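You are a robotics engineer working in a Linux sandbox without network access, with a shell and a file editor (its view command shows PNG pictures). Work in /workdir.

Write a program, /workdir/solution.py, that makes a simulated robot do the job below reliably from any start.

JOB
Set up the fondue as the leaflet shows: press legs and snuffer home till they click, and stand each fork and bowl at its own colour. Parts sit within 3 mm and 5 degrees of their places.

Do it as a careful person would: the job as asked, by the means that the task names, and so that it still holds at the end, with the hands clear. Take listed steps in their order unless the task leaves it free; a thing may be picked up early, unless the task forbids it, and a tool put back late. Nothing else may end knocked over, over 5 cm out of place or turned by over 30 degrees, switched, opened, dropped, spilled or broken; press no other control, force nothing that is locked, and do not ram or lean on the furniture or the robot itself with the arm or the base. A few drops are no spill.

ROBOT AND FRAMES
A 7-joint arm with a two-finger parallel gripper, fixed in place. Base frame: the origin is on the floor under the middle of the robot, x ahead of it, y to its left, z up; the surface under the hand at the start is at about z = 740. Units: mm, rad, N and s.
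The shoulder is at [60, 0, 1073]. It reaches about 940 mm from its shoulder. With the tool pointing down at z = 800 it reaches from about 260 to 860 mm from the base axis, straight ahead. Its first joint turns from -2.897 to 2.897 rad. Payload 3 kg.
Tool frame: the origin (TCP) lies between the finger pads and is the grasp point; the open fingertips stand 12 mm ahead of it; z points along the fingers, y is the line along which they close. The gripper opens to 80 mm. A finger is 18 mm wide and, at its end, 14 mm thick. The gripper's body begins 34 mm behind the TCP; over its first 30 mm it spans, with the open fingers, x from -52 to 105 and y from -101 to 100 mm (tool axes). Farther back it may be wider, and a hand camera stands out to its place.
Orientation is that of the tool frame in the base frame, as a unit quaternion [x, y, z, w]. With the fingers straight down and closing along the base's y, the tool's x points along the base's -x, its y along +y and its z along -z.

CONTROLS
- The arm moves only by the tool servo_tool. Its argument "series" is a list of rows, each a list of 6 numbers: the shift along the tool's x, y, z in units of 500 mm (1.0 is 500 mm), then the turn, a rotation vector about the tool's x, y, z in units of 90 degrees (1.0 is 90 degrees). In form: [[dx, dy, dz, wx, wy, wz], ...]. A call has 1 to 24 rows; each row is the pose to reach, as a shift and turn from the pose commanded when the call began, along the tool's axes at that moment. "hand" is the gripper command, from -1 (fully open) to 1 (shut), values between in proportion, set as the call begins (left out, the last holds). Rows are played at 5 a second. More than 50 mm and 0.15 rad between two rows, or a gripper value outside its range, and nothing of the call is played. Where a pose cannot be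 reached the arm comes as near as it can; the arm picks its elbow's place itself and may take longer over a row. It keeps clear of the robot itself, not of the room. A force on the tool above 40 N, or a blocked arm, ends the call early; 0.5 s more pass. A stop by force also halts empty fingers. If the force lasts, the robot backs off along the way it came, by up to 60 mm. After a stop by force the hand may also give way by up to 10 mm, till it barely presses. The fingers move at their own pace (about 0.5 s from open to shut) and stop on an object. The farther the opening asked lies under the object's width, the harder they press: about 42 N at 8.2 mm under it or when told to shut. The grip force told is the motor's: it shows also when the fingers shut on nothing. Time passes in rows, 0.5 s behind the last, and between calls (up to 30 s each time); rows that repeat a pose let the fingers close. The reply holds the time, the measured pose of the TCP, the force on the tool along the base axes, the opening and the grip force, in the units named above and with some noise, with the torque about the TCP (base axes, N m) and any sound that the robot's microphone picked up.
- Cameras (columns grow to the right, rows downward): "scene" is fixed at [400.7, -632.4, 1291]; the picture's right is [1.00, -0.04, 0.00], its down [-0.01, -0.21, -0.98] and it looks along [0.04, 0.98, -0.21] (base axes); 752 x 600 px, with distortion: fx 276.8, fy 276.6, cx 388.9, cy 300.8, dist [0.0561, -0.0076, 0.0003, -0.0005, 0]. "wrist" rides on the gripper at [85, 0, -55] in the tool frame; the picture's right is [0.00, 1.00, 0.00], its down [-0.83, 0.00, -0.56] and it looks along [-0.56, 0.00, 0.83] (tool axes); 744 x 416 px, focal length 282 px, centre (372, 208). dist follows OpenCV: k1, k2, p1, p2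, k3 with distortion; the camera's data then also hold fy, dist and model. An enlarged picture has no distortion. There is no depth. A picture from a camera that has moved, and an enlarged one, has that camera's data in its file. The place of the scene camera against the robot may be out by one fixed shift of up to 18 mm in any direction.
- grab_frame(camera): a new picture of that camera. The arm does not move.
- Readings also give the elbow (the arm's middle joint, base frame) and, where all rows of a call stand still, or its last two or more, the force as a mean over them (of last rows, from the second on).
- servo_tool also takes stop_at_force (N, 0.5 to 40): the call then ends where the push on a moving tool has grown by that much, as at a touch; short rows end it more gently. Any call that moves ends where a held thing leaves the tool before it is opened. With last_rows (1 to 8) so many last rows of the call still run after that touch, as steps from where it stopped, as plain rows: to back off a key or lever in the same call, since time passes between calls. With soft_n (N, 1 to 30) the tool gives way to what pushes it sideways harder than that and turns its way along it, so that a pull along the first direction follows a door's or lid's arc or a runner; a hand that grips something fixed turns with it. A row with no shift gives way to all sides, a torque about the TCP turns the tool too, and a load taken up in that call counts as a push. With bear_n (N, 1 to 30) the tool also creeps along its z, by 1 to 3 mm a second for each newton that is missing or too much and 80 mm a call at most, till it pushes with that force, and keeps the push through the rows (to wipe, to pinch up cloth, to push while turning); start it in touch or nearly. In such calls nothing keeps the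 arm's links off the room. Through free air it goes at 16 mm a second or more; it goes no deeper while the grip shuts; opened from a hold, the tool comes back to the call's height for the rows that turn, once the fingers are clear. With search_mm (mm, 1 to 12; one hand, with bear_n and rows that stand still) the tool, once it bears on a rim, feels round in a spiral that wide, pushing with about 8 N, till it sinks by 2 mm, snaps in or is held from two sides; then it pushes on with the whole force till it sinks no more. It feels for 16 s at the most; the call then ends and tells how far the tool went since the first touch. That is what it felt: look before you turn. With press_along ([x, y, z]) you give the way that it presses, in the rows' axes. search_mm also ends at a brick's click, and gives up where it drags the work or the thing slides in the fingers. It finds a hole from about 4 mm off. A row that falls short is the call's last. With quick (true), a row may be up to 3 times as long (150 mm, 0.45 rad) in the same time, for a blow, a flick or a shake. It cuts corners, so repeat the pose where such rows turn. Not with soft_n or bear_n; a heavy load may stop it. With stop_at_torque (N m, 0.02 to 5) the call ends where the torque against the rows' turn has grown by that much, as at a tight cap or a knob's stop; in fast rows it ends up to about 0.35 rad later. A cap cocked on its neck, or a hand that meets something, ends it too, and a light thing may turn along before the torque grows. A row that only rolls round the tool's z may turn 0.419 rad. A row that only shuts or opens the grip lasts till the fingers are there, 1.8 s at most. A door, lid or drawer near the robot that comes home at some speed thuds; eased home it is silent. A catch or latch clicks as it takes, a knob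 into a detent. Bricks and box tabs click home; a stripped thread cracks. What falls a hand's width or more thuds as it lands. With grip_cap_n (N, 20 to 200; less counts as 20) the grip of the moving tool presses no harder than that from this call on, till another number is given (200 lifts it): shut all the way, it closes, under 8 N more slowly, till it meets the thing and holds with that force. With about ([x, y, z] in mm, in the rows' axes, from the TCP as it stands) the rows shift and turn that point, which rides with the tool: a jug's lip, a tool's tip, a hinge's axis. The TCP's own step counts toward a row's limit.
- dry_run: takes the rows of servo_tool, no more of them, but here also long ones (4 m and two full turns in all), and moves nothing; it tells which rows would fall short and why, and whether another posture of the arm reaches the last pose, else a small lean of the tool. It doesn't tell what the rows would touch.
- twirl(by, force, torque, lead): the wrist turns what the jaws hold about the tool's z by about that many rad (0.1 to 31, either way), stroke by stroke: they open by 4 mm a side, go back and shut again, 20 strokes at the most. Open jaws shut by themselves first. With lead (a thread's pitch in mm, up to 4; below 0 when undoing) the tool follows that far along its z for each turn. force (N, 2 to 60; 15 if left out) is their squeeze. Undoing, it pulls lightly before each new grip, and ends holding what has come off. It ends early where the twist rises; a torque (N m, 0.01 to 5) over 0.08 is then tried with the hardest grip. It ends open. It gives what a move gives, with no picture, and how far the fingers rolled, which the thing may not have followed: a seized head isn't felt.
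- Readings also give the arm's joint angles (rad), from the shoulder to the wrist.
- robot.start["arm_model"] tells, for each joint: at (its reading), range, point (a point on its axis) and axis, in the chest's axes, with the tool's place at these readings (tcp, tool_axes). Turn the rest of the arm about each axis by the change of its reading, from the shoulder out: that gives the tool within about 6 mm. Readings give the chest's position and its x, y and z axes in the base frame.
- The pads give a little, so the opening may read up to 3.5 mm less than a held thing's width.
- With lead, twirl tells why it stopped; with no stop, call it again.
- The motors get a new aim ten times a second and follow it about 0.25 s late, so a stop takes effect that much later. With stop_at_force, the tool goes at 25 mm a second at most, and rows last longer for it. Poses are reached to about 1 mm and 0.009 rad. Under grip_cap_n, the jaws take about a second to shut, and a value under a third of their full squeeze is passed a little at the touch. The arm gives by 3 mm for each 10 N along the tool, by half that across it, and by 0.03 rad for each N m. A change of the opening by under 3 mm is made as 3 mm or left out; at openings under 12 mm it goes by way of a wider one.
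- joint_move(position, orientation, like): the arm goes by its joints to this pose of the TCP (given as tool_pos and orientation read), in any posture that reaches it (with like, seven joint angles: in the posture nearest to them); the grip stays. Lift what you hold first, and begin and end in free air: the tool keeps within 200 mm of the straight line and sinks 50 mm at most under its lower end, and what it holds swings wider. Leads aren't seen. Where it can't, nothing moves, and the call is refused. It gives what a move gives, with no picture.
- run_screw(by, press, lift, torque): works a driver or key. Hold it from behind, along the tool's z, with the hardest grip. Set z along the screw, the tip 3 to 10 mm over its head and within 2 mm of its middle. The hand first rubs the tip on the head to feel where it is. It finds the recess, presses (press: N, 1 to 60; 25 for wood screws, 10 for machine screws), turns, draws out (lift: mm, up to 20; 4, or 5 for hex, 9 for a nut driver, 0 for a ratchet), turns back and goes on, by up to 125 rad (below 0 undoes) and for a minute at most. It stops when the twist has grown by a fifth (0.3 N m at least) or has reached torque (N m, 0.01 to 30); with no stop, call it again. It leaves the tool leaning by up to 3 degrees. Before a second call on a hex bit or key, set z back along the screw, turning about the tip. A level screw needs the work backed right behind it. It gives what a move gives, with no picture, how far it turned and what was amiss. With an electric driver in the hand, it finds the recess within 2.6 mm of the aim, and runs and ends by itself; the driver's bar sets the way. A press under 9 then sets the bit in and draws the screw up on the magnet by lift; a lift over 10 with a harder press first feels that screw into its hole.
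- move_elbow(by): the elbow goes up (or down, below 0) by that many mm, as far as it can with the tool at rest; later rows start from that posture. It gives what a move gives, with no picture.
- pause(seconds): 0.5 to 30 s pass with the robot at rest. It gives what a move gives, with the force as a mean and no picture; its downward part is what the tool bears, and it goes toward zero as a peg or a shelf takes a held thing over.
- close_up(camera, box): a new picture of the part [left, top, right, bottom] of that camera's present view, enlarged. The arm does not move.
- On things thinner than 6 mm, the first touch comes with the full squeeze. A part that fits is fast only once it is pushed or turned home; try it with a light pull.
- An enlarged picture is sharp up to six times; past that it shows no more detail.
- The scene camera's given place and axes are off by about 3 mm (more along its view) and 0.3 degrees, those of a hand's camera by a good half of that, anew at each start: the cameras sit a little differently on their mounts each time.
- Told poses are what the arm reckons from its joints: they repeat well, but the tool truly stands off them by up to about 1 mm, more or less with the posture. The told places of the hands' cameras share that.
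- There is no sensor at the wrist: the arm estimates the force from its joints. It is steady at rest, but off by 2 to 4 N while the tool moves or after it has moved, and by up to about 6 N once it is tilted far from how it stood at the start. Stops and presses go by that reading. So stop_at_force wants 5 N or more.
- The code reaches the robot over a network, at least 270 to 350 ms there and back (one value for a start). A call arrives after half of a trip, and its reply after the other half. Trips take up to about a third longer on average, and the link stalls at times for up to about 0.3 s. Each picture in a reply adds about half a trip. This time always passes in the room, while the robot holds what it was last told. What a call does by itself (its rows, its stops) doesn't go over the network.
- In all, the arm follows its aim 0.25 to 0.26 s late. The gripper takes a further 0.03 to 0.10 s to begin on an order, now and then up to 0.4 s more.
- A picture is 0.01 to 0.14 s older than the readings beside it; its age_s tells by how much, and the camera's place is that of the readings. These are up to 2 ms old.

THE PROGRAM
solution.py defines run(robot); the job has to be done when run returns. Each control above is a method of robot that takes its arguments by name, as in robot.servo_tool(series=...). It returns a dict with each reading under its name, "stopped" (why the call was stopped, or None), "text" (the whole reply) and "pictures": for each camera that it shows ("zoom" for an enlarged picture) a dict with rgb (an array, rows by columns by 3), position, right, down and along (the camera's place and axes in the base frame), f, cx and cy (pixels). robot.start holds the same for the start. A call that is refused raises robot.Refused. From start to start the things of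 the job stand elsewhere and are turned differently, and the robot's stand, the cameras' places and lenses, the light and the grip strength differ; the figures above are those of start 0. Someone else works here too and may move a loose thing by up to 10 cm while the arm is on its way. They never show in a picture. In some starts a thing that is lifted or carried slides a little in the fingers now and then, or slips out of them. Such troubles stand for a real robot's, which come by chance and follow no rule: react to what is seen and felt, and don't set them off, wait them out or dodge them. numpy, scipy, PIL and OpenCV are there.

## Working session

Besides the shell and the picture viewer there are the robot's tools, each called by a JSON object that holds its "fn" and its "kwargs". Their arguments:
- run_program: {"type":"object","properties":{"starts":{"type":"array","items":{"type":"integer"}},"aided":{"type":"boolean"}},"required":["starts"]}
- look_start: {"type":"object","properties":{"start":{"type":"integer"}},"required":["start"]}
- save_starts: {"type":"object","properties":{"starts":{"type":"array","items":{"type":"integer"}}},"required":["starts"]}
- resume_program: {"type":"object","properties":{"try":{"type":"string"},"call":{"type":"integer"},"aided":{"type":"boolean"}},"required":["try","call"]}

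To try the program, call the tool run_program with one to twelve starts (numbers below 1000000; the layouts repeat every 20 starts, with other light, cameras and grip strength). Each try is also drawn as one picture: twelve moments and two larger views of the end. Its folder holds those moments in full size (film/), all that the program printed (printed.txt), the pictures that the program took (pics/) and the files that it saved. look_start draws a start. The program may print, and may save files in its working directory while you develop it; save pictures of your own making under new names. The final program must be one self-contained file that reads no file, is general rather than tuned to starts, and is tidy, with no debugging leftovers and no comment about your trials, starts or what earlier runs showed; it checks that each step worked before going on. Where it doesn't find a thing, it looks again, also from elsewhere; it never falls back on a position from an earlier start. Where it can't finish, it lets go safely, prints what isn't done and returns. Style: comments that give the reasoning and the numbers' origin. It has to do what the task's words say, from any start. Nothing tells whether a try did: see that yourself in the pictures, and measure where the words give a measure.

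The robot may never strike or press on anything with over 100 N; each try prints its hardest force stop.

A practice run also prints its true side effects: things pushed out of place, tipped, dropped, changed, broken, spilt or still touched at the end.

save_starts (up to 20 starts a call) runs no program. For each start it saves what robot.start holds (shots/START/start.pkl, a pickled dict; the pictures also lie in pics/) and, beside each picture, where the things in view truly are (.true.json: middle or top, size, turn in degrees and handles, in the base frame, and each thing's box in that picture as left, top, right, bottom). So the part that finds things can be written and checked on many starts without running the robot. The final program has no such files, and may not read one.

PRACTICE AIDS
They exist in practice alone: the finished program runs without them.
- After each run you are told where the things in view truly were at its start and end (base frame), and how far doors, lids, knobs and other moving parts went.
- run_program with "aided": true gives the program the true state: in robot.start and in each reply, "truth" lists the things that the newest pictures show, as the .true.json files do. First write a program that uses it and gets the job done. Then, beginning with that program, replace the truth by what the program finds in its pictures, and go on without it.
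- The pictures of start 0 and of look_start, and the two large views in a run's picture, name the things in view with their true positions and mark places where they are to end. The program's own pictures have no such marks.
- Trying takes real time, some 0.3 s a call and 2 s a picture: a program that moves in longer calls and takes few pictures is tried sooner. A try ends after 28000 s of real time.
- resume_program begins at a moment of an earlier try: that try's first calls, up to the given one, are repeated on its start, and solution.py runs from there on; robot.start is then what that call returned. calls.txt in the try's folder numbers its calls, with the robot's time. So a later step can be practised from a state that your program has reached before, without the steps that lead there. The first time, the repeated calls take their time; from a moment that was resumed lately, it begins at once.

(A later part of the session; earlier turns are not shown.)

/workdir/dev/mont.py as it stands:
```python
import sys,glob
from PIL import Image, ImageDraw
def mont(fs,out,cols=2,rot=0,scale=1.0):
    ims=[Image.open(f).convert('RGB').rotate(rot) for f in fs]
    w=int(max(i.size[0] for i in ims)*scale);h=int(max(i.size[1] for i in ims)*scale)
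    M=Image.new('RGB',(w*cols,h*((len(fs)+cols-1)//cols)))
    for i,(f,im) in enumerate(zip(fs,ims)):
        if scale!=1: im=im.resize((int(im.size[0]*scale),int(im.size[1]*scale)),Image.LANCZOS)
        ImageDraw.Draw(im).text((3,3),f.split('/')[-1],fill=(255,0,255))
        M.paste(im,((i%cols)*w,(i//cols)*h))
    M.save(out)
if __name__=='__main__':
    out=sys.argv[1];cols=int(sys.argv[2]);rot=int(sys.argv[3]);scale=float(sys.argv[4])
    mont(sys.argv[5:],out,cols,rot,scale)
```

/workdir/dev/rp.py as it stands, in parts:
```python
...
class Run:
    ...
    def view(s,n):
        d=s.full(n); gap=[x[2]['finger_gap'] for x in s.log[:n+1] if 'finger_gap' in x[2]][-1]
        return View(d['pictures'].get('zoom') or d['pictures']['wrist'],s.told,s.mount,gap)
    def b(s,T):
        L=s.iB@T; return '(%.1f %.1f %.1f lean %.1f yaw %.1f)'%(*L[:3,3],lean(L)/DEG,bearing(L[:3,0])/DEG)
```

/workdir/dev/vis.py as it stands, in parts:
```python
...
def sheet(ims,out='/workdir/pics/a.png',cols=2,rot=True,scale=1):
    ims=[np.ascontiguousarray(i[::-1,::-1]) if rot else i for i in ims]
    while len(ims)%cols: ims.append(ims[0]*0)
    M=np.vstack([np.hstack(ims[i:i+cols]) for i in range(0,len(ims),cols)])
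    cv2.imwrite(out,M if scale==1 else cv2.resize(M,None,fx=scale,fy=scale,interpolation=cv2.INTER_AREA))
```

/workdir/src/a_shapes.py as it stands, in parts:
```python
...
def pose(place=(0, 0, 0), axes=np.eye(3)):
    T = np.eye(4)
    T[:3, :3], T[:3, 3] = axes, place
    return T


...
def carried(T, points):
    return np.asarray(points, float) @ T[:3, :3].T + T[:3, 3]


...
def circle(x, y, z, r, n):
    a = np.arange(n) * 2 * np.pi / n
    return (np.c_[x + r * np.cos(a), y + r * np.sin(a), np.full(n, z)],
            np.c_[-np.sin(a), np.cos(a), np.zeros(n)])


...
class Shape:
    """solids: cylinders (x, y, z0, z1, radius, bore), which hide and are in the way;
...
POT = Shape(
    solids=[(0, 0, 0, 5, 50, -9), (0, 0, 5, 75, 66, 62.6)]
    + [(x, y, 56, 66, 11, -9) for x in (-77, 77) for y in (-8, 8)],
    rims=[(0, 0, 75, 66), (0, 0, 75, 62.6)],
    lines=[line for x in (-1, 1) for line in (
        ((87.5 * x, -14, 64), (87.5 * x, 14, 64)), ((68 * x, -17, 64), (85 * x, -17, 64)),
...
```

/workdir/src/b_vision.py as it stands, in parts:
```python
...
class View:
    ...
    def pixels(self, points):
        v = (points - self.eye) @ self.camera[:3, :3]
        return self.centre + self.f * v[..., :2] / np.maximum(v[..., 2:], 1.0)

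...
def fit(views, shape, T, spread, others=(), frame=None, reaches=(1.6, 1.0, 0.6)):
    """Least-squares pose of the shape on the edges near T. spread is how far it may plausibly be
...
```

```bash
cd /workdir && cut -c1-220 runs/012_start3/printed.txt
```

```text
[1 2s]    see board v1 (467.1 327.3 737.2 lean 0.0 yaw -45) score 0.78 moved [ 3.4  0.1 -2.8]
[1 2s]    see board v1 (467.1 327.3 737.2 lean 0.0 yaw -45) score 0.78 moved [ 2.2  0.1 -2.8]
[1 2s]    see board v1 (386.9 260.8 738.4 lean 0.0 yaw 130) score 0.23 moved [-2.   0.2 -1.6]
[9 22s]    see board v9 (1.8 0.3 -0.1 lean 0.0 yaw 0) score 0.88 moved [ 1.4 -1.1 -0.1]
[9 22s] BOARD [467.3 325.7 740.4] -44.84 mount [-0.75  0.54 -3.24] [-0.0002 -0.001   0.    ] ['white fork', 'purple fork', 'yellow fork', 'green fork', 'blue fork', 'red fork', 'green bowl', 'yellow bowl', 'red bowl']
[11 27s]    cand red bowl v11 0.2s (-208.1 -123.1 3.8 lean 0.0 yaw -6) 0.84 | (-208.1 -123.1 3.8 lean 0.0 yaw -3) 0.82 | (-205.9 -119.8 4.3 lean 0.1 yaw -3) 0.64
[11 28s]    cand yellow bowl v11 0.2s (-210.9 -23.2 4.0 lean 0.0 yaw 3) 0.68 | (-210.9 -23.2 4.0 lean 0.0 yaw 6) 0.68 | (-473.8 -9.8 3.8 lean 0.0 yaw -6) 0.31
[11 28s]    cand green bowl v11 0.2s (-213.5 76.7 3.9 lean 0.1 yaw -6) 0.81 | (-216.5 72.7 4.1 lean 0.1 yaw -6) 0.64 | (-206.9 80.5 3.3 lean 0.1 yaw 2) 0.42
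[11 28s]    cand red fork v11 0.5s (-430.3 76.3 24.1 lean 90.0 yaw 2) 0.81 | (-430.4 76.2 24.1 lean 90.0 yaw 2) 0.81 | (-430.2 65.1 23.9 lean 90.0 yaw 2) 0.63
[11 29s]    cand blue fork v11 0.6s (-399.0 76.6 23.8 lean 90.0 yaw 2) 0.74 | (-399.0 74.7 23.6 lean 90.0 yaw 2) 0.72 | (-399.7 96.3 23.7 lean 89.9 yaw 2) 0.47
[11 30s]    cand green fork v11 0.6s (-367.8 77.9 24.1 lean 89.9 yaw 2) 0.74 | (-367.8 72.5 23.9 lean 90.0 yaw 2) 0.67 | (-368.4 87.8 23.9 lean 90.0 yaw 2) 0.54
[11 30s]    cand yellow fork v11 0.8s (-336.7 78.9 23.9 lean 90.0 yaw 2) 0.78 | (-448.0 -3.9 23.8 lean 90.0 yaw -1) 0.60 | (-447.6 -15.1 23.8 lean 90.0 yaw -1) 0.58
[11 31s]    cand purple fork v11 0.6s (-305.3 79.4 23.9 lean 90.0 yaw 2) 0.71 | (-305.0 68.4 23.7 lean 90.0 yaw 2) 0.60 | (-305.6 87.5 23.6 lean 90.0 yaw 2) 0.54
[11 32s]    cand white fork v11 0.9s (-274.4 80.7 24.1 lean 90.0 yaw 1) 0.80 | (-176.9 86.7 23.7 lean 90.0 yaw -3) 0.61 | (-174.1 115.0 23.7 lean 90.0 yaw -3) 0.58
[13 45s]    cand pot v13 2.4s (260.1 67.3 3.9 lean 0.1 yaw -1) 0.86 | (257.5 64.2 3.9 lean 0.1 yaw 141) 0.59 | (257.8 70.3 4.5 lean 0.0 yaw 25) 0.58
[13 46s]    cand ring v13 1.1s (253.1 -100.2 11.5 lean 0.1 yaw 0) 0.73 | (253.1 -100.2 11.5 lean 0.1 yaw 0) 0.73 | (256.8 71.4 11.3 lean 0.2 yaw -7) 0.52
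[13 46s]    cand leg 4 v13 0.3s (372.5 39.5 4.5 lean 0.1 yaw -0) 0.48 | (416.3 39.5 4.4 lean 0.1 yaw -6) 0.47 | (416.8 99.2 4.3 lean 0.2 yaw -6) 0.47
[13 46s]    cand leg 3 v13 0.3s (372.5 39.5 4.5 lean 0.1 yaw -0) 0.48 | (416.3 39.5 4.4 lean 0.1 yaw -6) 0.47 | (416.8 99.2 4.3 lean 0.2 yaw -6) 0.47
[13 47s]    cand leg 2 v13 0.3s (372.5 39.5 4.5 lean 0.1 yaw -0) 0.48 | (416.3 39.5 4.4 lean 0.1 yaw -6) 0.47 | (416.8 99.2 4.3 lean 0.2 yaw -6) 0.47
[13 47s]    cand leg 1 v13 0.3s (372.5 39.5 4.5 lean 0.1 yaw -0) 0.48 | (416.3 39.5 4.4 lean 0.1 yaw -6) 0.47 | (416.8 99.2 4.3 lean 0.2 yaw -6) 0.47
[13 47s]    cand snuffer v13 0.2s (395.0 -45.2 3.6 lean 0.0 yaw -7) 0.70 | (394.2 -44.9 4.2 lean 0.2 yaw 7) 0.66 | (391.9 -45.0 4.1 lean 0.2 yaw 4) 0.60
[13 47s]    cand burner v13 0.2s (395.1 -135.2 3.6 lean 0.0 yaw 4) 0.86 | (394.3 -135.7 3.5 lean 0.0 yaw -1) 0.85 | (394.3 -134.4 3.9 lean 0.1 yaw -4) 0.82
[14 53s]    cand leg 4 v14 0.2s (416.2 39.2 4.6 lean 0.2 yaw 4) 0.54 | (372.3 39.6 4.4 lean 0.4 yaw 5) 0.53 | (372.7 98.8 4.6 lean 0.4 yaw 1) 0.53
[14 53s]    cand leg 3 v14 0.2s (372.3 39.6 4.5 lean 0.4 yaw 5) 0.53 | (372.7 98.8 4.6 lean 0.4 yaw 1) 0.53 | (416.6 99.0 4.4 lean 0.2 yaw 6) 0.52
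[14 53s]    cand leg 2 v14 0.2s (372.7 98.8 4.6 lean 0.4 yaw 1) 0.53 | (416.6 99.0 4.4 lean 0.2 yaw 6) 0.52 | (376.6 104.4 4.4 lean 0.2 yaw 7) 0.24
[14 54s]    cand leg 1 v14 0.2s (416.6 99.0 4.4 lean 0.2 yaw 6) 0.52 | (421.4 103.3 4.3 lean 0.0 yaw -2) 0.30
[14 54s] SURVEY missing []
[14 54s] PLAN burner (395.1 -135.2 3.6 lean 0.0 yaw 4) 0.5s cost 1.01 grip 0.00 pick (395.1 -135.2 26.6 lean 180.0 yaw -101) end (-0.0 0.0 65.0 lean 180.0 yaw -98) n 2 jump False
[17 62s]    see burner v17 (395.2 -135.7 3.8 lean 0.2 yaw -2) score 0.85 moved [-0.3 -0.4  0.2]
[24 75s]    see burner v24 (395.0 -135.7 4.0 lean 0.3 yaw 1) score 0.67 moved [-0.1  0.1  0.2]
[27 81s]   took gap 54.7 held [-0.3  0.  -0.5]
[31 94s]    held burner v31 shift [-0.1 -0.2  0.1] turn [ 0.2 -0.4  0. ] score 0.54 (1.3 0.2 38.6 lean 0.2 yaw 7)
[31 94s]    see board v31 (0.2 -0.1 0.0 lean 0.0 yaw -0) score 0.89 moved [ 0.1 -0.2  0. ]
[35 101s]   aligned off [-0.6 -0.1 15.4] lean 0.2
[36 106s]     servo_tool STOP stopped in row 11: the force on the tool changed by as much as was asked; t [] z 782.7 gap 54.7
[36 106s]   put off [ 0.   1.  -0.3]
[40 112s]    see burner v40 (-0.1 0.1 20.0 lean 0.1 yaw 11) score 0.89 moved [-0.   0.2  0. ]
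[40 112s]   SITS burner True off [-0.   0.2  0. ]
[40 113s] PLAN snuffer (394.9 -44.7 3.6 lean 0.0 yaw -7) 0.5s cost 1.15 grip 0.00 pick (394.9 -44.7 29.1 lean 180.0 yaw -89) end (-0.1 0.1 116.5 lean 180.0 yaw -90) n 2 jump False
[42 118s]    see snuffer v42 (395.1 -45.3 3.7 lean 0.0 yaw -1) score 0.60 moved [-0.3 -0.6  0.1]
[46 127s]    see snuffer v46 (395.0 -45.4 3.9 lean 0.0 yaw -7) score 0.65 moved [-0.1  0.   0.2]
[48 132s]   took gap 14.8 held [-0.2  0.   0.2]
[52 148s]    held snuffer v52 shift [-0.2 -0.2 -0.2] turn [-0.1  0.3  0. ] score 0.74 (1.1 -0.2 67.0 lean 0.2 yaw -7)
[52 148s]    see burner v52 (-0.3 -0.0 19.9 lean 0.1 yaw 11) score 0.30 moved [-0.3  0.1 -0.2]
[56 155s]   aligned off [ 0.5 -0.2 18.9] lean 0.3
[57 161s]     servo_tool STOP stopped in row 12: the force on the tool changed by as much as was asked; t [] z 812.9 gap 14.8
[58 166s]     servo_tool STOP stopped in row 6: the force on the tool changed by as much as was asked; th ['heard: snap'] z 811.7 gap 14.8
[58 166s]   put off [ 0.9  0.2 -0.1]
[62 173s]    see snuffer v62 (0.1 0.3 46.2 lean 0.7 yaw -11) score 0.57 moved [ 0.5 -0.1  0.3]
[62 173s]   SITS snuffer True off [ 0.7 -0.1  0.3]
[62 174s] PLAN leg 1 (372.0 40.0 4.5 lean 0.4 yaw 5) 1.2s cost 1.57 grip 0.00 pick (372.5 39.9 68.5 lean 179.6 yaw -40) end (-43.8 43.8 155.0 lean 180.0 yaw -38) n 2 jump False
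[64 180s]    see leg 1 v64 (374.1 39.0 5.6 lean 0.2 yaw 6) score 0.51 moved [ 0.7 -2.2  1.1]
[71 191s]    see leg 1 v71 (374.0 39.2 4.6 lean 0.3 yaw 1) score 0.51 moved [ 0.1  0.3 -1.1]
[76 198s]   took gap 13.0 held [0.8 0.  1.3]
[80 215s]    held leg 1 v80 shift [-1.3 -0.2  0.3] turn [-0.1 -0.3 -0. ] score 0.71 (-42.6 43.8 41.1 lean 0.2 yaw 8)
[80 215s]    see board v80 (0.2 0.1 -0.1 lean 0.0 yaw 0) score 0.85 moved [ 0.2 -0.1 -0.1]
[83 221s]   aligned off [ 0.1  0.3 17.7] lean 0.2
[84 226s]     servo_tool STOP stopped in row 11: the force on the tool changed by as much as was asked; t [] z 828.5 gap 13.0
[85 229s]     servo_tool STOP stopped in row 5: the force on the tool changed by as much as was asked; th ['heard: snap'] z 827.3 gap 13.0
[85 229s]   put off [-0.5  0.6  0.4]
[89 237s]    see leg 1 v89 (-44.6 44.2 21.4 lean 0.6 yaw 8) score 0.58 moved [-0.3  0.8  0.4]
[89 237s]   SITS leg 1 True off [-0.2  0.3  0.4]
[89 238s] PLAN leg 2 (415.8 39.1 4.7 lean 0.2 yaw 4) 1.0s cost 1.43 grip 0.00 pick (416.1 39.2 68.7 lean 179.8 yaw -41) end (43.8 43.8 155.1 lean 180.0 yaw -38) n 2 jump False
[92 245s]    see leg 2 v92 (417.5 38.5 5.2 lean 0.1 yaw 13) score 0.54 moved [ 0.8 -1.6  0.5]
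[99 258s]    see leg 2 v99 (417.6 38.3 4.2 lean 0.1 yaw 9) score 0.43 moved [-0.  -0.2 -0.9]
[104 265s]   took gap 13.0 held [0.4 0.  0.4]
[108 279s]    held leg 2 v108 shift [-3.3 -0.2  1.4] turn [0.1 1.  0.1] score 0.69 (43.9 44.9 39.7 lean 1.0 yaw 7)
[108 280s]    see board v108 (-0.4 -0.1 0.1 lean 0.0 yaw -0) score 0.91 moved [-0.3  0.2  0.1]
[112 287s]   aligned off [ 0.7 -0.1 17.8] lean 0.6
[113 293s]     servo_tool STOP stopped in row 11: the force on the tool changed by as much as was asked; t [] z 827.3 gap 13.0
[114 298s]     servo_tool STOP stopped in row 7: the force on the tool changed by as much as was asked; th [] z 827.5 gap 13.0
[115 304s]     servo_tool STOP stopped in row 10: the force on the tool changed by as much as was asked; t ['heard: snap'] z 826.1 gap 13.0
[115 304s]   put off [ 0.2  0.8 -0.9]
[119 311s]    see leg 2 v119 (43.5 44.4 21.0 lean 1.6 yaw 7) score 0.64 moved [0.1 0.6 0. ]
[119 312s]   SITS leg 2 True off [ 0.5 -0.5  0. ]
[119 313s] PLAN leg 3 (372.6 99.0 4.7 lean 0.4 yaw 1) 1.4s cost 1.58 grip 0.00 pick (372.7 99.4 68.7 lean 179.6 yaw 1) end (-43.8 -43.8 155.1 lean 180.0 yaw -0) n 2 jump False
[122 320s]    see leg 3 v122 (374.8 99.2 5.7 lean 0.2 yaw -2) score 0.50 moved [ 1.6 -1.4  1. ]
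[126 328s]    see leg 3 v126 (374.5 99.1 4.7 lean 0.2 yaw -2) score 0.56 moved [-0.3  0.1 -1.1]
[130 334s]   took gap 12.6 held [0.3 0.  0.8]
[134 350s]    held leg 3 v134 shift [-10.5   0.    6.8] turn [-0.2  4.1 -0. ] score 0.48 (-47.7 -43.8 34.6 lean 4.0 yaw 0)
[134 350s]    see board v134 (1.1 0.2 -0.1 lean 0.0 yaw -0) score 0.90 moved [ 0.9 -0.6 -0.1]
[136 355s]    held leg 3 v136 shift [ 1.6 -0.3 -0.8] turn [-0.1 -0.6  0.2] score 0.45 (-41.4 -43.9 39.6 lean 0.4 yaw 0)
[136 355s]    see board v136 (-0.0 -0.1 0.2 lean 0.0 yaw -0) score 0.90 moved [-0.1 -0.1  0.2]
[139 361s]   aligned off [-0.2  0.3 18. ] lean 0.4
[140 367s]     servo_tool STOP stopped in row 11: the force on the tool changed by as much as was asked; t [] z 834.2 gap 12.6
[141 372s]     servo_tool STOP stopped in row 6: the force on the tool changed by as much as was asked; th [] z 834.1 gap 12.6
[142 377s]     servo_tool STOP stopped in row 9: the force on the tool changed by as much as was asked; th [] z 833.0 gap 12.6
[144 381s]    held leg 3 v144 shift [ 6.6  0.1 -7.4] turn [ 0.1 -4.3 -0. ] score 0.51 (-41.0 -43.0 47.3 lean 4.7 yaw 0)
[144 381s]    see board v144 (0.1 -0.1 -0.3 lean 0.0 yaw -0) score 0.89 moved [-0.  -0.2 -0.3]
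[149 393s]    held leg 3 v149 shift [-1.5  0.1  1. ] turn [-0.   0.9 -0. ] score 0.55 (-43.0 -43.8 37.6 lean 0.8 yaw 0)
[149 393s]    see board v149 (-0.4 0.1 0.3 lean 0.0 yaw 0) score 0.91 moved [-0.2  0.3  0.3]
[153 402s]   aligned off [-0.2 -0.3 17.8] lean 0.2
[154 407s]     servo_tool STOP stopped in row 9: the force on the tool changed by as much as was asked; th [] z 830.2 gap 12.6
[155 413s]     servo_tool STOP stopped in row 8: the force on the tool changed by as much as was asked; th [] z 825.3 gap 12.6
[156 420s]     servo_tool STOP stopped in row 9: the force on the tool changed by as much as was asked; th ['heard: snap'] z 823.5 gap 12.6
[156 420s]   put off [-1.   1.1 -1.6]
[160 428s]    see leg 3 v160 (-44.9 -47.6 21.7 lean 3.8 yaw 0) score 0.46 moved [-3.4 -1.9  0.7]
[160 428s]   SITS leg 3 False off [-0.7 -1.6  0.6]
[160 429s] PLAN leg 4 (415.2 101.6 4.3 lean 0.2 yaw 6) 0.7s cost 0.92 grip 0.00 pick (415.2 101.8 68.3 lean 179.8 yaw -1) end (43.8 -43.8 106.1 lean 180.0 yaw -0) n 17 jump False
[163 435s]    see leg 4 v163 (417.3 101.8 5.6 lean 0.1 yaw 5) score 0.50 moved [ 1.6 -1.4  1.3]
[170 446s]    see leg 4 v170 (416.9 101.6 4.2 lean 0.2 yaw 8) score 0.49 moved [-0.4  0.2 -1.3]
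[175 454s]   took gap 12.6 held [-0.3  0.   0.6]
[178 468s]    held leg 4 v178 shift [-1.4 -0.3 -0.1] turn [ 0.  -0.5  0. ] score 0.63 (41.2 -42.7 41.6 lean 0.5 yaw 8)
[178 468s]    see board v178 (1.3 -0.2 -0.1 lean 0.0 yaw 0) score 0.93 moved [ 0.8 -1.1 -0.1]
[183 479s]    held leg 4 v183 shift [-0.2  0.   0.1] turn [-0.  0. -0.] score 0.66 (45.0 -43.5 38.7 lean 0.4 yaw 7)
[183 479s]    see board v183 (-0.2 0.3 0.1 lean 0.0 yaw -0) score 0.93 moved [0.1 0.3 0.1]
[185 483s]   aligned off [ 0.2 -0.3 17.9] lean 0.2
[186 491s]     servo_tool STOP stopped in row 11: the force on the tool changed by as much as was asked; t [] z 827.4 gap 12.6
[187 495s]     servo_tool STOP stopped in row 6: the force on the tool changed by as much as was asked; th ['heard: snap'] z 826.3 gap 12.6
[187 495s]   put off [-0.6  0.4  0.1]
[191 503s]    see leg 4 v191 (42.9 -44.0 21.2 lean 0.9 yaw 7) score 0.65 moved [-0.7  0.6  0.2]
[191 503s]   SITS leg 4 True off [-0.4 -0.   0.2]
[191 503s] PLAN ring (251.6 -99.2 11.4 lean 0.1 yaw 0) 0.5s cost 0.80 grip 0.00 pick (313.6 -98.8 21.5 lean 179.9 yaw -90) end (62.0 0.0 127.7 lean 180.0 yaw -90) n 2 jump False
[194 510s]    see ring v194 (251.6 -99.6 11.8 lean 0.0 yaw 0) score 0.61 moved [-0.3 -0.3  0.4]
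[198 518s]    see ring v198 (251.5 -99.6 11.7 lean 0.1 yaw 0) score 0.67 moved [-0.   0.1 -0.1]
[202 524s]   took gap 22.3 held [-0.5  0.  -0.9]
[205 537s]    held ring v205 shift [-0.3 -0.6  0.2] turn [-0.3 -0.1 -0. ] score 0.79 (-0.8 0.9 119.2 lean 0.3 yaw 0)
[205 537s]    see board v205 (0.1 -0.0 -0.2 lean 0.0 yaw -0) score 0.86 moved [ 0.  -0.1 -0.2]
[209 546s]   aligned off [ 0.2  0.5 18.7] lean 0.4
[210 555s]     servo_tool STOP stopped in row 13: the force on the tool changed by as much as was asked; t [] z 846.7 gap 22.3
[210 555s]   put off [ 0.4 -0.   0.5]
[214 562s]    see ring v214 (0.7 -0.0 97.0 lean 0.1 yaw 0) score 0.72 moved [ 0.4 -0.5  0. ]
[214 562s]   SITS ring True off [ 0.4 -0.5  0. ]
[214 563s] PLAN pot (257.6 68.9 4.0 lean 0.1 yaw -0) 0.3s cost 0.75 grip 0.00 pick (257.4 4.7 72.1 lean 179.9 yaw 180) end (0.7 -64.3 186.2 lean 180.0 yaw 180) n 2 jump False
[217 569s]    see pot v217 (257.5 69.0 3.9 lean 0.1 yaw -0) score 0.88 moved [-0.1  0.2 -0.1]
[224 581s]    see pot v224 (257.5 69.1 3.9 lean 0.2 yaw -2) score 0.85 moved [ 0.1  0.  -0. ]
[229 588s]   took gap 2.9 held [-0.2  0.   1.5]
[232 600s]    held pot v232 shift [-5.7  1.7  3.2] turn [ 0.8 -0.9 -0.8] score 0.73 (6.2 0.5 111.4 lean 1.9 yaw 0)
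[232 600s]    see ring v232 (0.8 0.1 96.4 lean 0.1 yaw 0) score 0.36 moved [ 0.2  0.  -0.6]
[237 611s]    held pot v237 shift [-0.7  0.1 -0.4] turn [ 0.3 -0.3 -0.6] score 0.76 (1.9 0.8 115.2 lean 0.7 yaw 1)
[237 611s]    see ring v237 (1.0 -0.0 96.9 lean 0.1 yaw 0) score 0.26 moved [ 0.  -0.3  0.5]
[241 620s]   aligned off [-0.1  0.8 14.7] lean 0.4
[242 626s]     servo_tool STOP stopped in row 10: the force on the tool changed by as much as was asked; t [] z 914.2 gap 2.9
[242 626s]   put off [-0.8  0.4  0.8]
[246 635s]    see pot v246 (-4.1 -3.7 102.8 lean 3.2 yaw -3) score 0.84 moved [-6.2  0.8  2.4]
[246 635s]   SITS pot False off [-4.   0.8  2.4]
pot: it does not sit right
[250 642s]     servo_tool STOP stopped in row 3: the force on the tool passed its limit at 74 N (the readi [] z 928.9 gap 79.9
[250 642s] MISHAP in go stopped in row 3: the force on the tool passed its limit at 74 N (the readings are from after the stop)
pot: stopped in row 3: the force on the tool passed its limit at 74 N (the readings are from after the stop)
[254 651s]     servo_tool STOP stopped in row 1: the force on the tool passed its limit at 66 N (the readi [] z 928.8 gap 79.9
[254 651s] MISHAP in go stopped in row 1: the force on the tool passed its limit at 66 N (the readings are from after the stop)
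pot: stopped in row 1: the force on the tool passed its limit at 66 N (the readings are from after the stop)
[257 657s] END cpu 28
```

View /workdir/runs/012_start3/film.png

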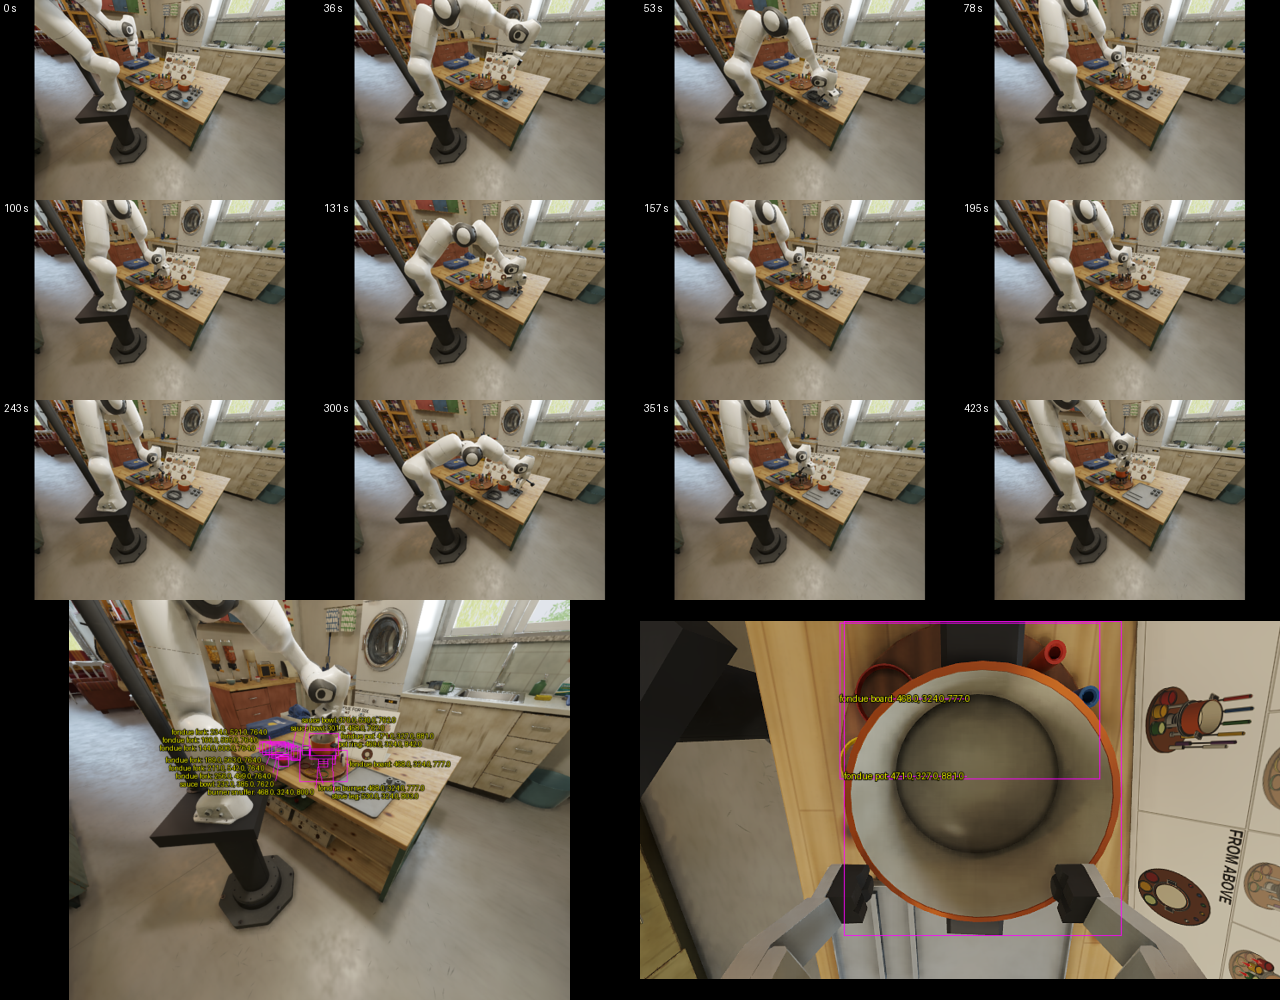

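```bash
cd /workdir/runs/012_start3 && ls | head -80 | tr '\n' ' '; python3 ../../dev/mont.py /tmp/m.png 2 0 1.0 ov217.jpg ov224.jpg ov232.jpg ov237.jpg ov246.jpg ov214.jpg; sed -n 240,260p calls.txt | cut -c1-250
```

```text
calls.txt film film.png log.pkl ov001.jpg ov003.jpg ov005.jpg ov007.jpg ov009.jpg ov011.jpg ov013.jpg ov014.jpg ov017.jpg ov024.jpg ov031.jpg ov040.jpg ov042.jpg ov046.jpg ov052.jpg ov062.jpg ov064.jpg ov071.jpg ov080.jpg ov089.jpg ov092.jpg ov099.jpg ov108.jpg ov119.jpg ov122.jpg ov126.jpg ov134.jpg ov136.jpg ov144.jpg ov149.jpg ov160.jpg ov163.jpg ov170.jpg ov178.jpg ov183.jpg ov191.jpg ov194.jpg ov198.jpg ov205.jpg ov214.jpg ov217.jpg ov224.jpg ov232.jpg ov237.jpg ov246.jpg pics printed.txt solution.py 240 399.3 s servo_tool
241 400.3 s servo_tool
242 403.2 s servo_tool
243 404.9 s servo_tool
244 406.9 s servo_tool
245 408.6 s servo_tool
246 408.9 s grab_frame
247 410.3 s servo_tool
248 411.6 s servo_tool
249 412.7 s servo_tool
250 414.7 s servo_tool
251 415.9 s servo_tool
252 417.2 s servo_tool
253 418.2 s servo_tool
254 419.8 s servo_tool
255 420.9 s servo_tool
256 422.1 s servo_tool
257 423.2 s servo_tool
```

View /tmp/m.png

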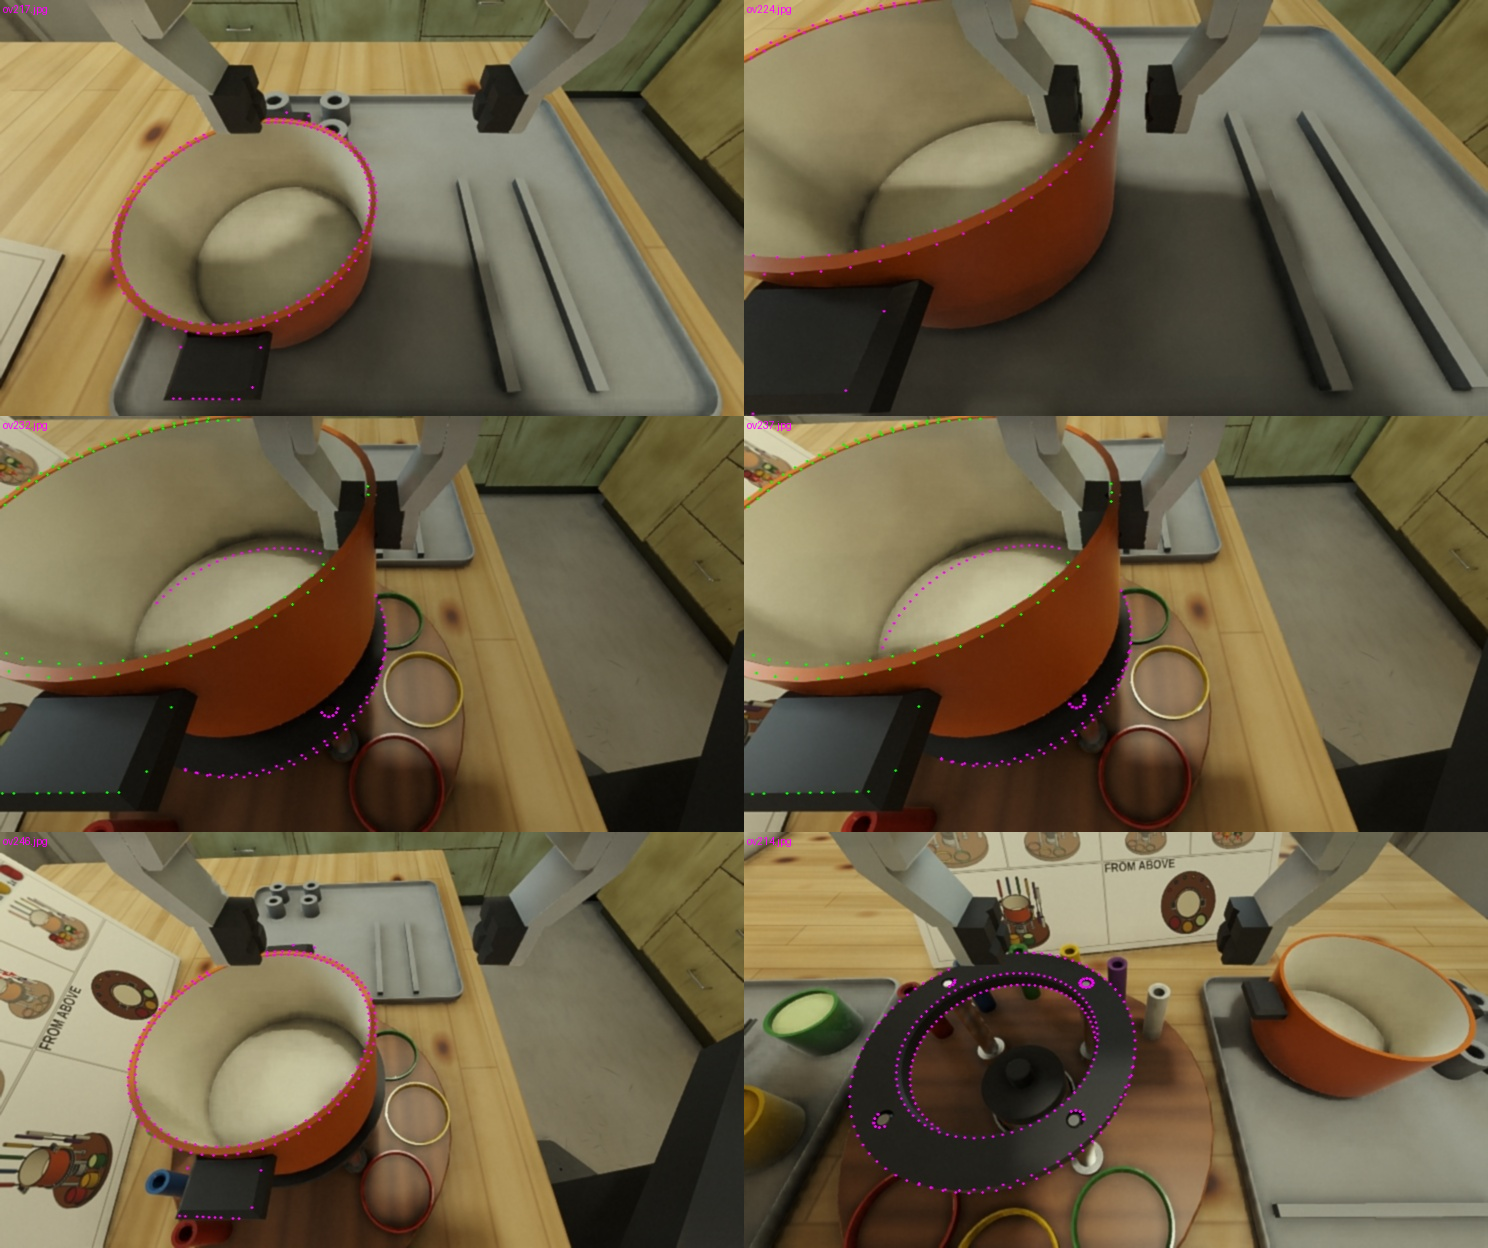

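```bash
cd /workdir/dev && cat rp.py vis.py | head -120
```

```text
"""offline access to a run's log"""
from vis import *
import pickle,time
np.set_printoptions(precision=2,suppress=True,linewidth=200)
class Run:
    def __init__(s,name):
        s.dir=glob.glob('/workdir/runs/%03d_*'%name)[0] if isinstance(name,int) else name
        s.log=pickle.load(open(s.dir+'/log.pkl','rb'))
        class R: start=s.full(0)
        s.job=Job(R()); s.told=s.job.arm.told_mount
        import re
        m=re.search(r'BOARD \[(.*?)\] (\S+) mount \[(.*?)\] \[(.*?)\]',open(s.dir+'/printed.txt').read())
        f=lambda x:np.array(x.split(),float)
        s.B=spin(float(m[2])*DEG,f(m[1])); s.iB=inv(s.B); s.mount=s.told@pose(f(m[3]),turn(f(m[4])))
        s.job.board.pose=s.B; s.job.arm.mount=s.mount; s.scene=s.job.scene
        s.scene.parts=s.P=make_parts(s.job.board,list(zip(FORK_COLOURS,TUBES)),list(zip(BOWL_COLOURS,COASTERS)))
    def full(s,n):
        d=dict(s.log[n][2]); d['pictures']={k:dict(v,rgb=cv2.imdecode(v['rgb'],1)) for k,v in d.get('pictures',{}).items()}; return d
    def view(s,n):
        d=s.full(n); gap=[x[2]['finger_gap'] for x in s.log[:n+1] if 'finger_gap' in x[2]][-1]
        return View(d['pictures'].get('zoom') or d['pictures']['wrist'],s.told,s.mount,gap)
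    def b(s,T):
        L=s.iB@T; return '(%.1f %.1f %.1f lean %.1f yaw %.1f)'%(*L[:3,3],lean(L)/DEG,bearing(L[:3,0])/DEG)
import sys,json,glob; sys.path.insert(0,'/workdir/dev')
from sol import *
NOM=pose((85,0,-55),squared_up(np.array([[0,1,0],[-0.8269,0,-0.5623],[-0.5623,0,0.8269]]).T))
def loadpic(f):
    c=json.load(open(f[:-4]+'.json')); c['rgb']=cv2.imread(f)[:,:,::-1].copy(); return c
def overlay(view,items,others=()):
    im=np.clip(view.image[:,:,::-1],0,255).astype(np.uint8).copy()
    for shape,T in items:
        P,_=shape.outline(T,view.eye,others); P=carried(T,P); ok=view.shows(P)
        for u in view.pixels(P)[ok]: cv2.circle(im,(int(u[0]*16),int(u[1]*16)),11,(255,0,255),-1,cv2.LINE_AA,4)
    return im
def sheet(ims,out='/workdir/pics/a.png',cols=2,rot=True,scale=1):
    ims=[np.ascontiguousarray(i[::-1,::-1]) if rot else i for i in ims]
    while len(ims)%cols: ims.append(ims[0]*0)
    M=np.vstack([np.hstack(ims[i:i+cols]) for i in range(0,len(ims),cols)])
    cv2.imwrite(out,M if scale==1 else cv2.resize(M,None,fx=scale,fy=scale,interpolation=cv2.INTER_AREA))
```

```bash
cd /workdir/dev && cat > t1.py <<'E'
from rp import *
r=Run(12)
T=r.B@pose((259.8,68,4))
vs=[r.view(n) for n in (194,198,205,214,217,224)]
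RIM=Shape(solids=POT.solids,rims=[(0,0,75,66),(0,0,75,62.6)])
T=fit(vs,RIM,T,(2,2,1,.003,.003,.0001)); print(r.b(T))
ims=[]
for v in vs:
    im=np.clip(v.image[:,:,::-1],0,255).astype(np.uint8).copy()
    im=cv2.resize(im,None,fx=2,fy=2,interpolation=cv2.INTER_CUBIC)
    def dots(P,c):
        for u in v.pixels(carried(T,P)): cv2.circle(im,(int((u[0]*2+.5)*16),int((u[1]*2+.5)*16)),14,c,-1,cv2.LINE_AA,4)
    dots(POT.points,(255,0,255))
    dots(circle(0,0,5,66,60)[0],(0,255,0)); dots(circle(0,0,0,50,60)[0],(255,255,0))
    ims.append(im)
sheet([ims[0],ims[1]],'/tmp/a.png',1); sheet([ims[2],ims[3]],'/tmp/b.png',1); sheet([ims[4],ims[5]],'/tmp/c.png',1)
E
python3 t1.py
```

```text
(260.0 67.5 3.9 lean 0.1 yaw -0.0)
```

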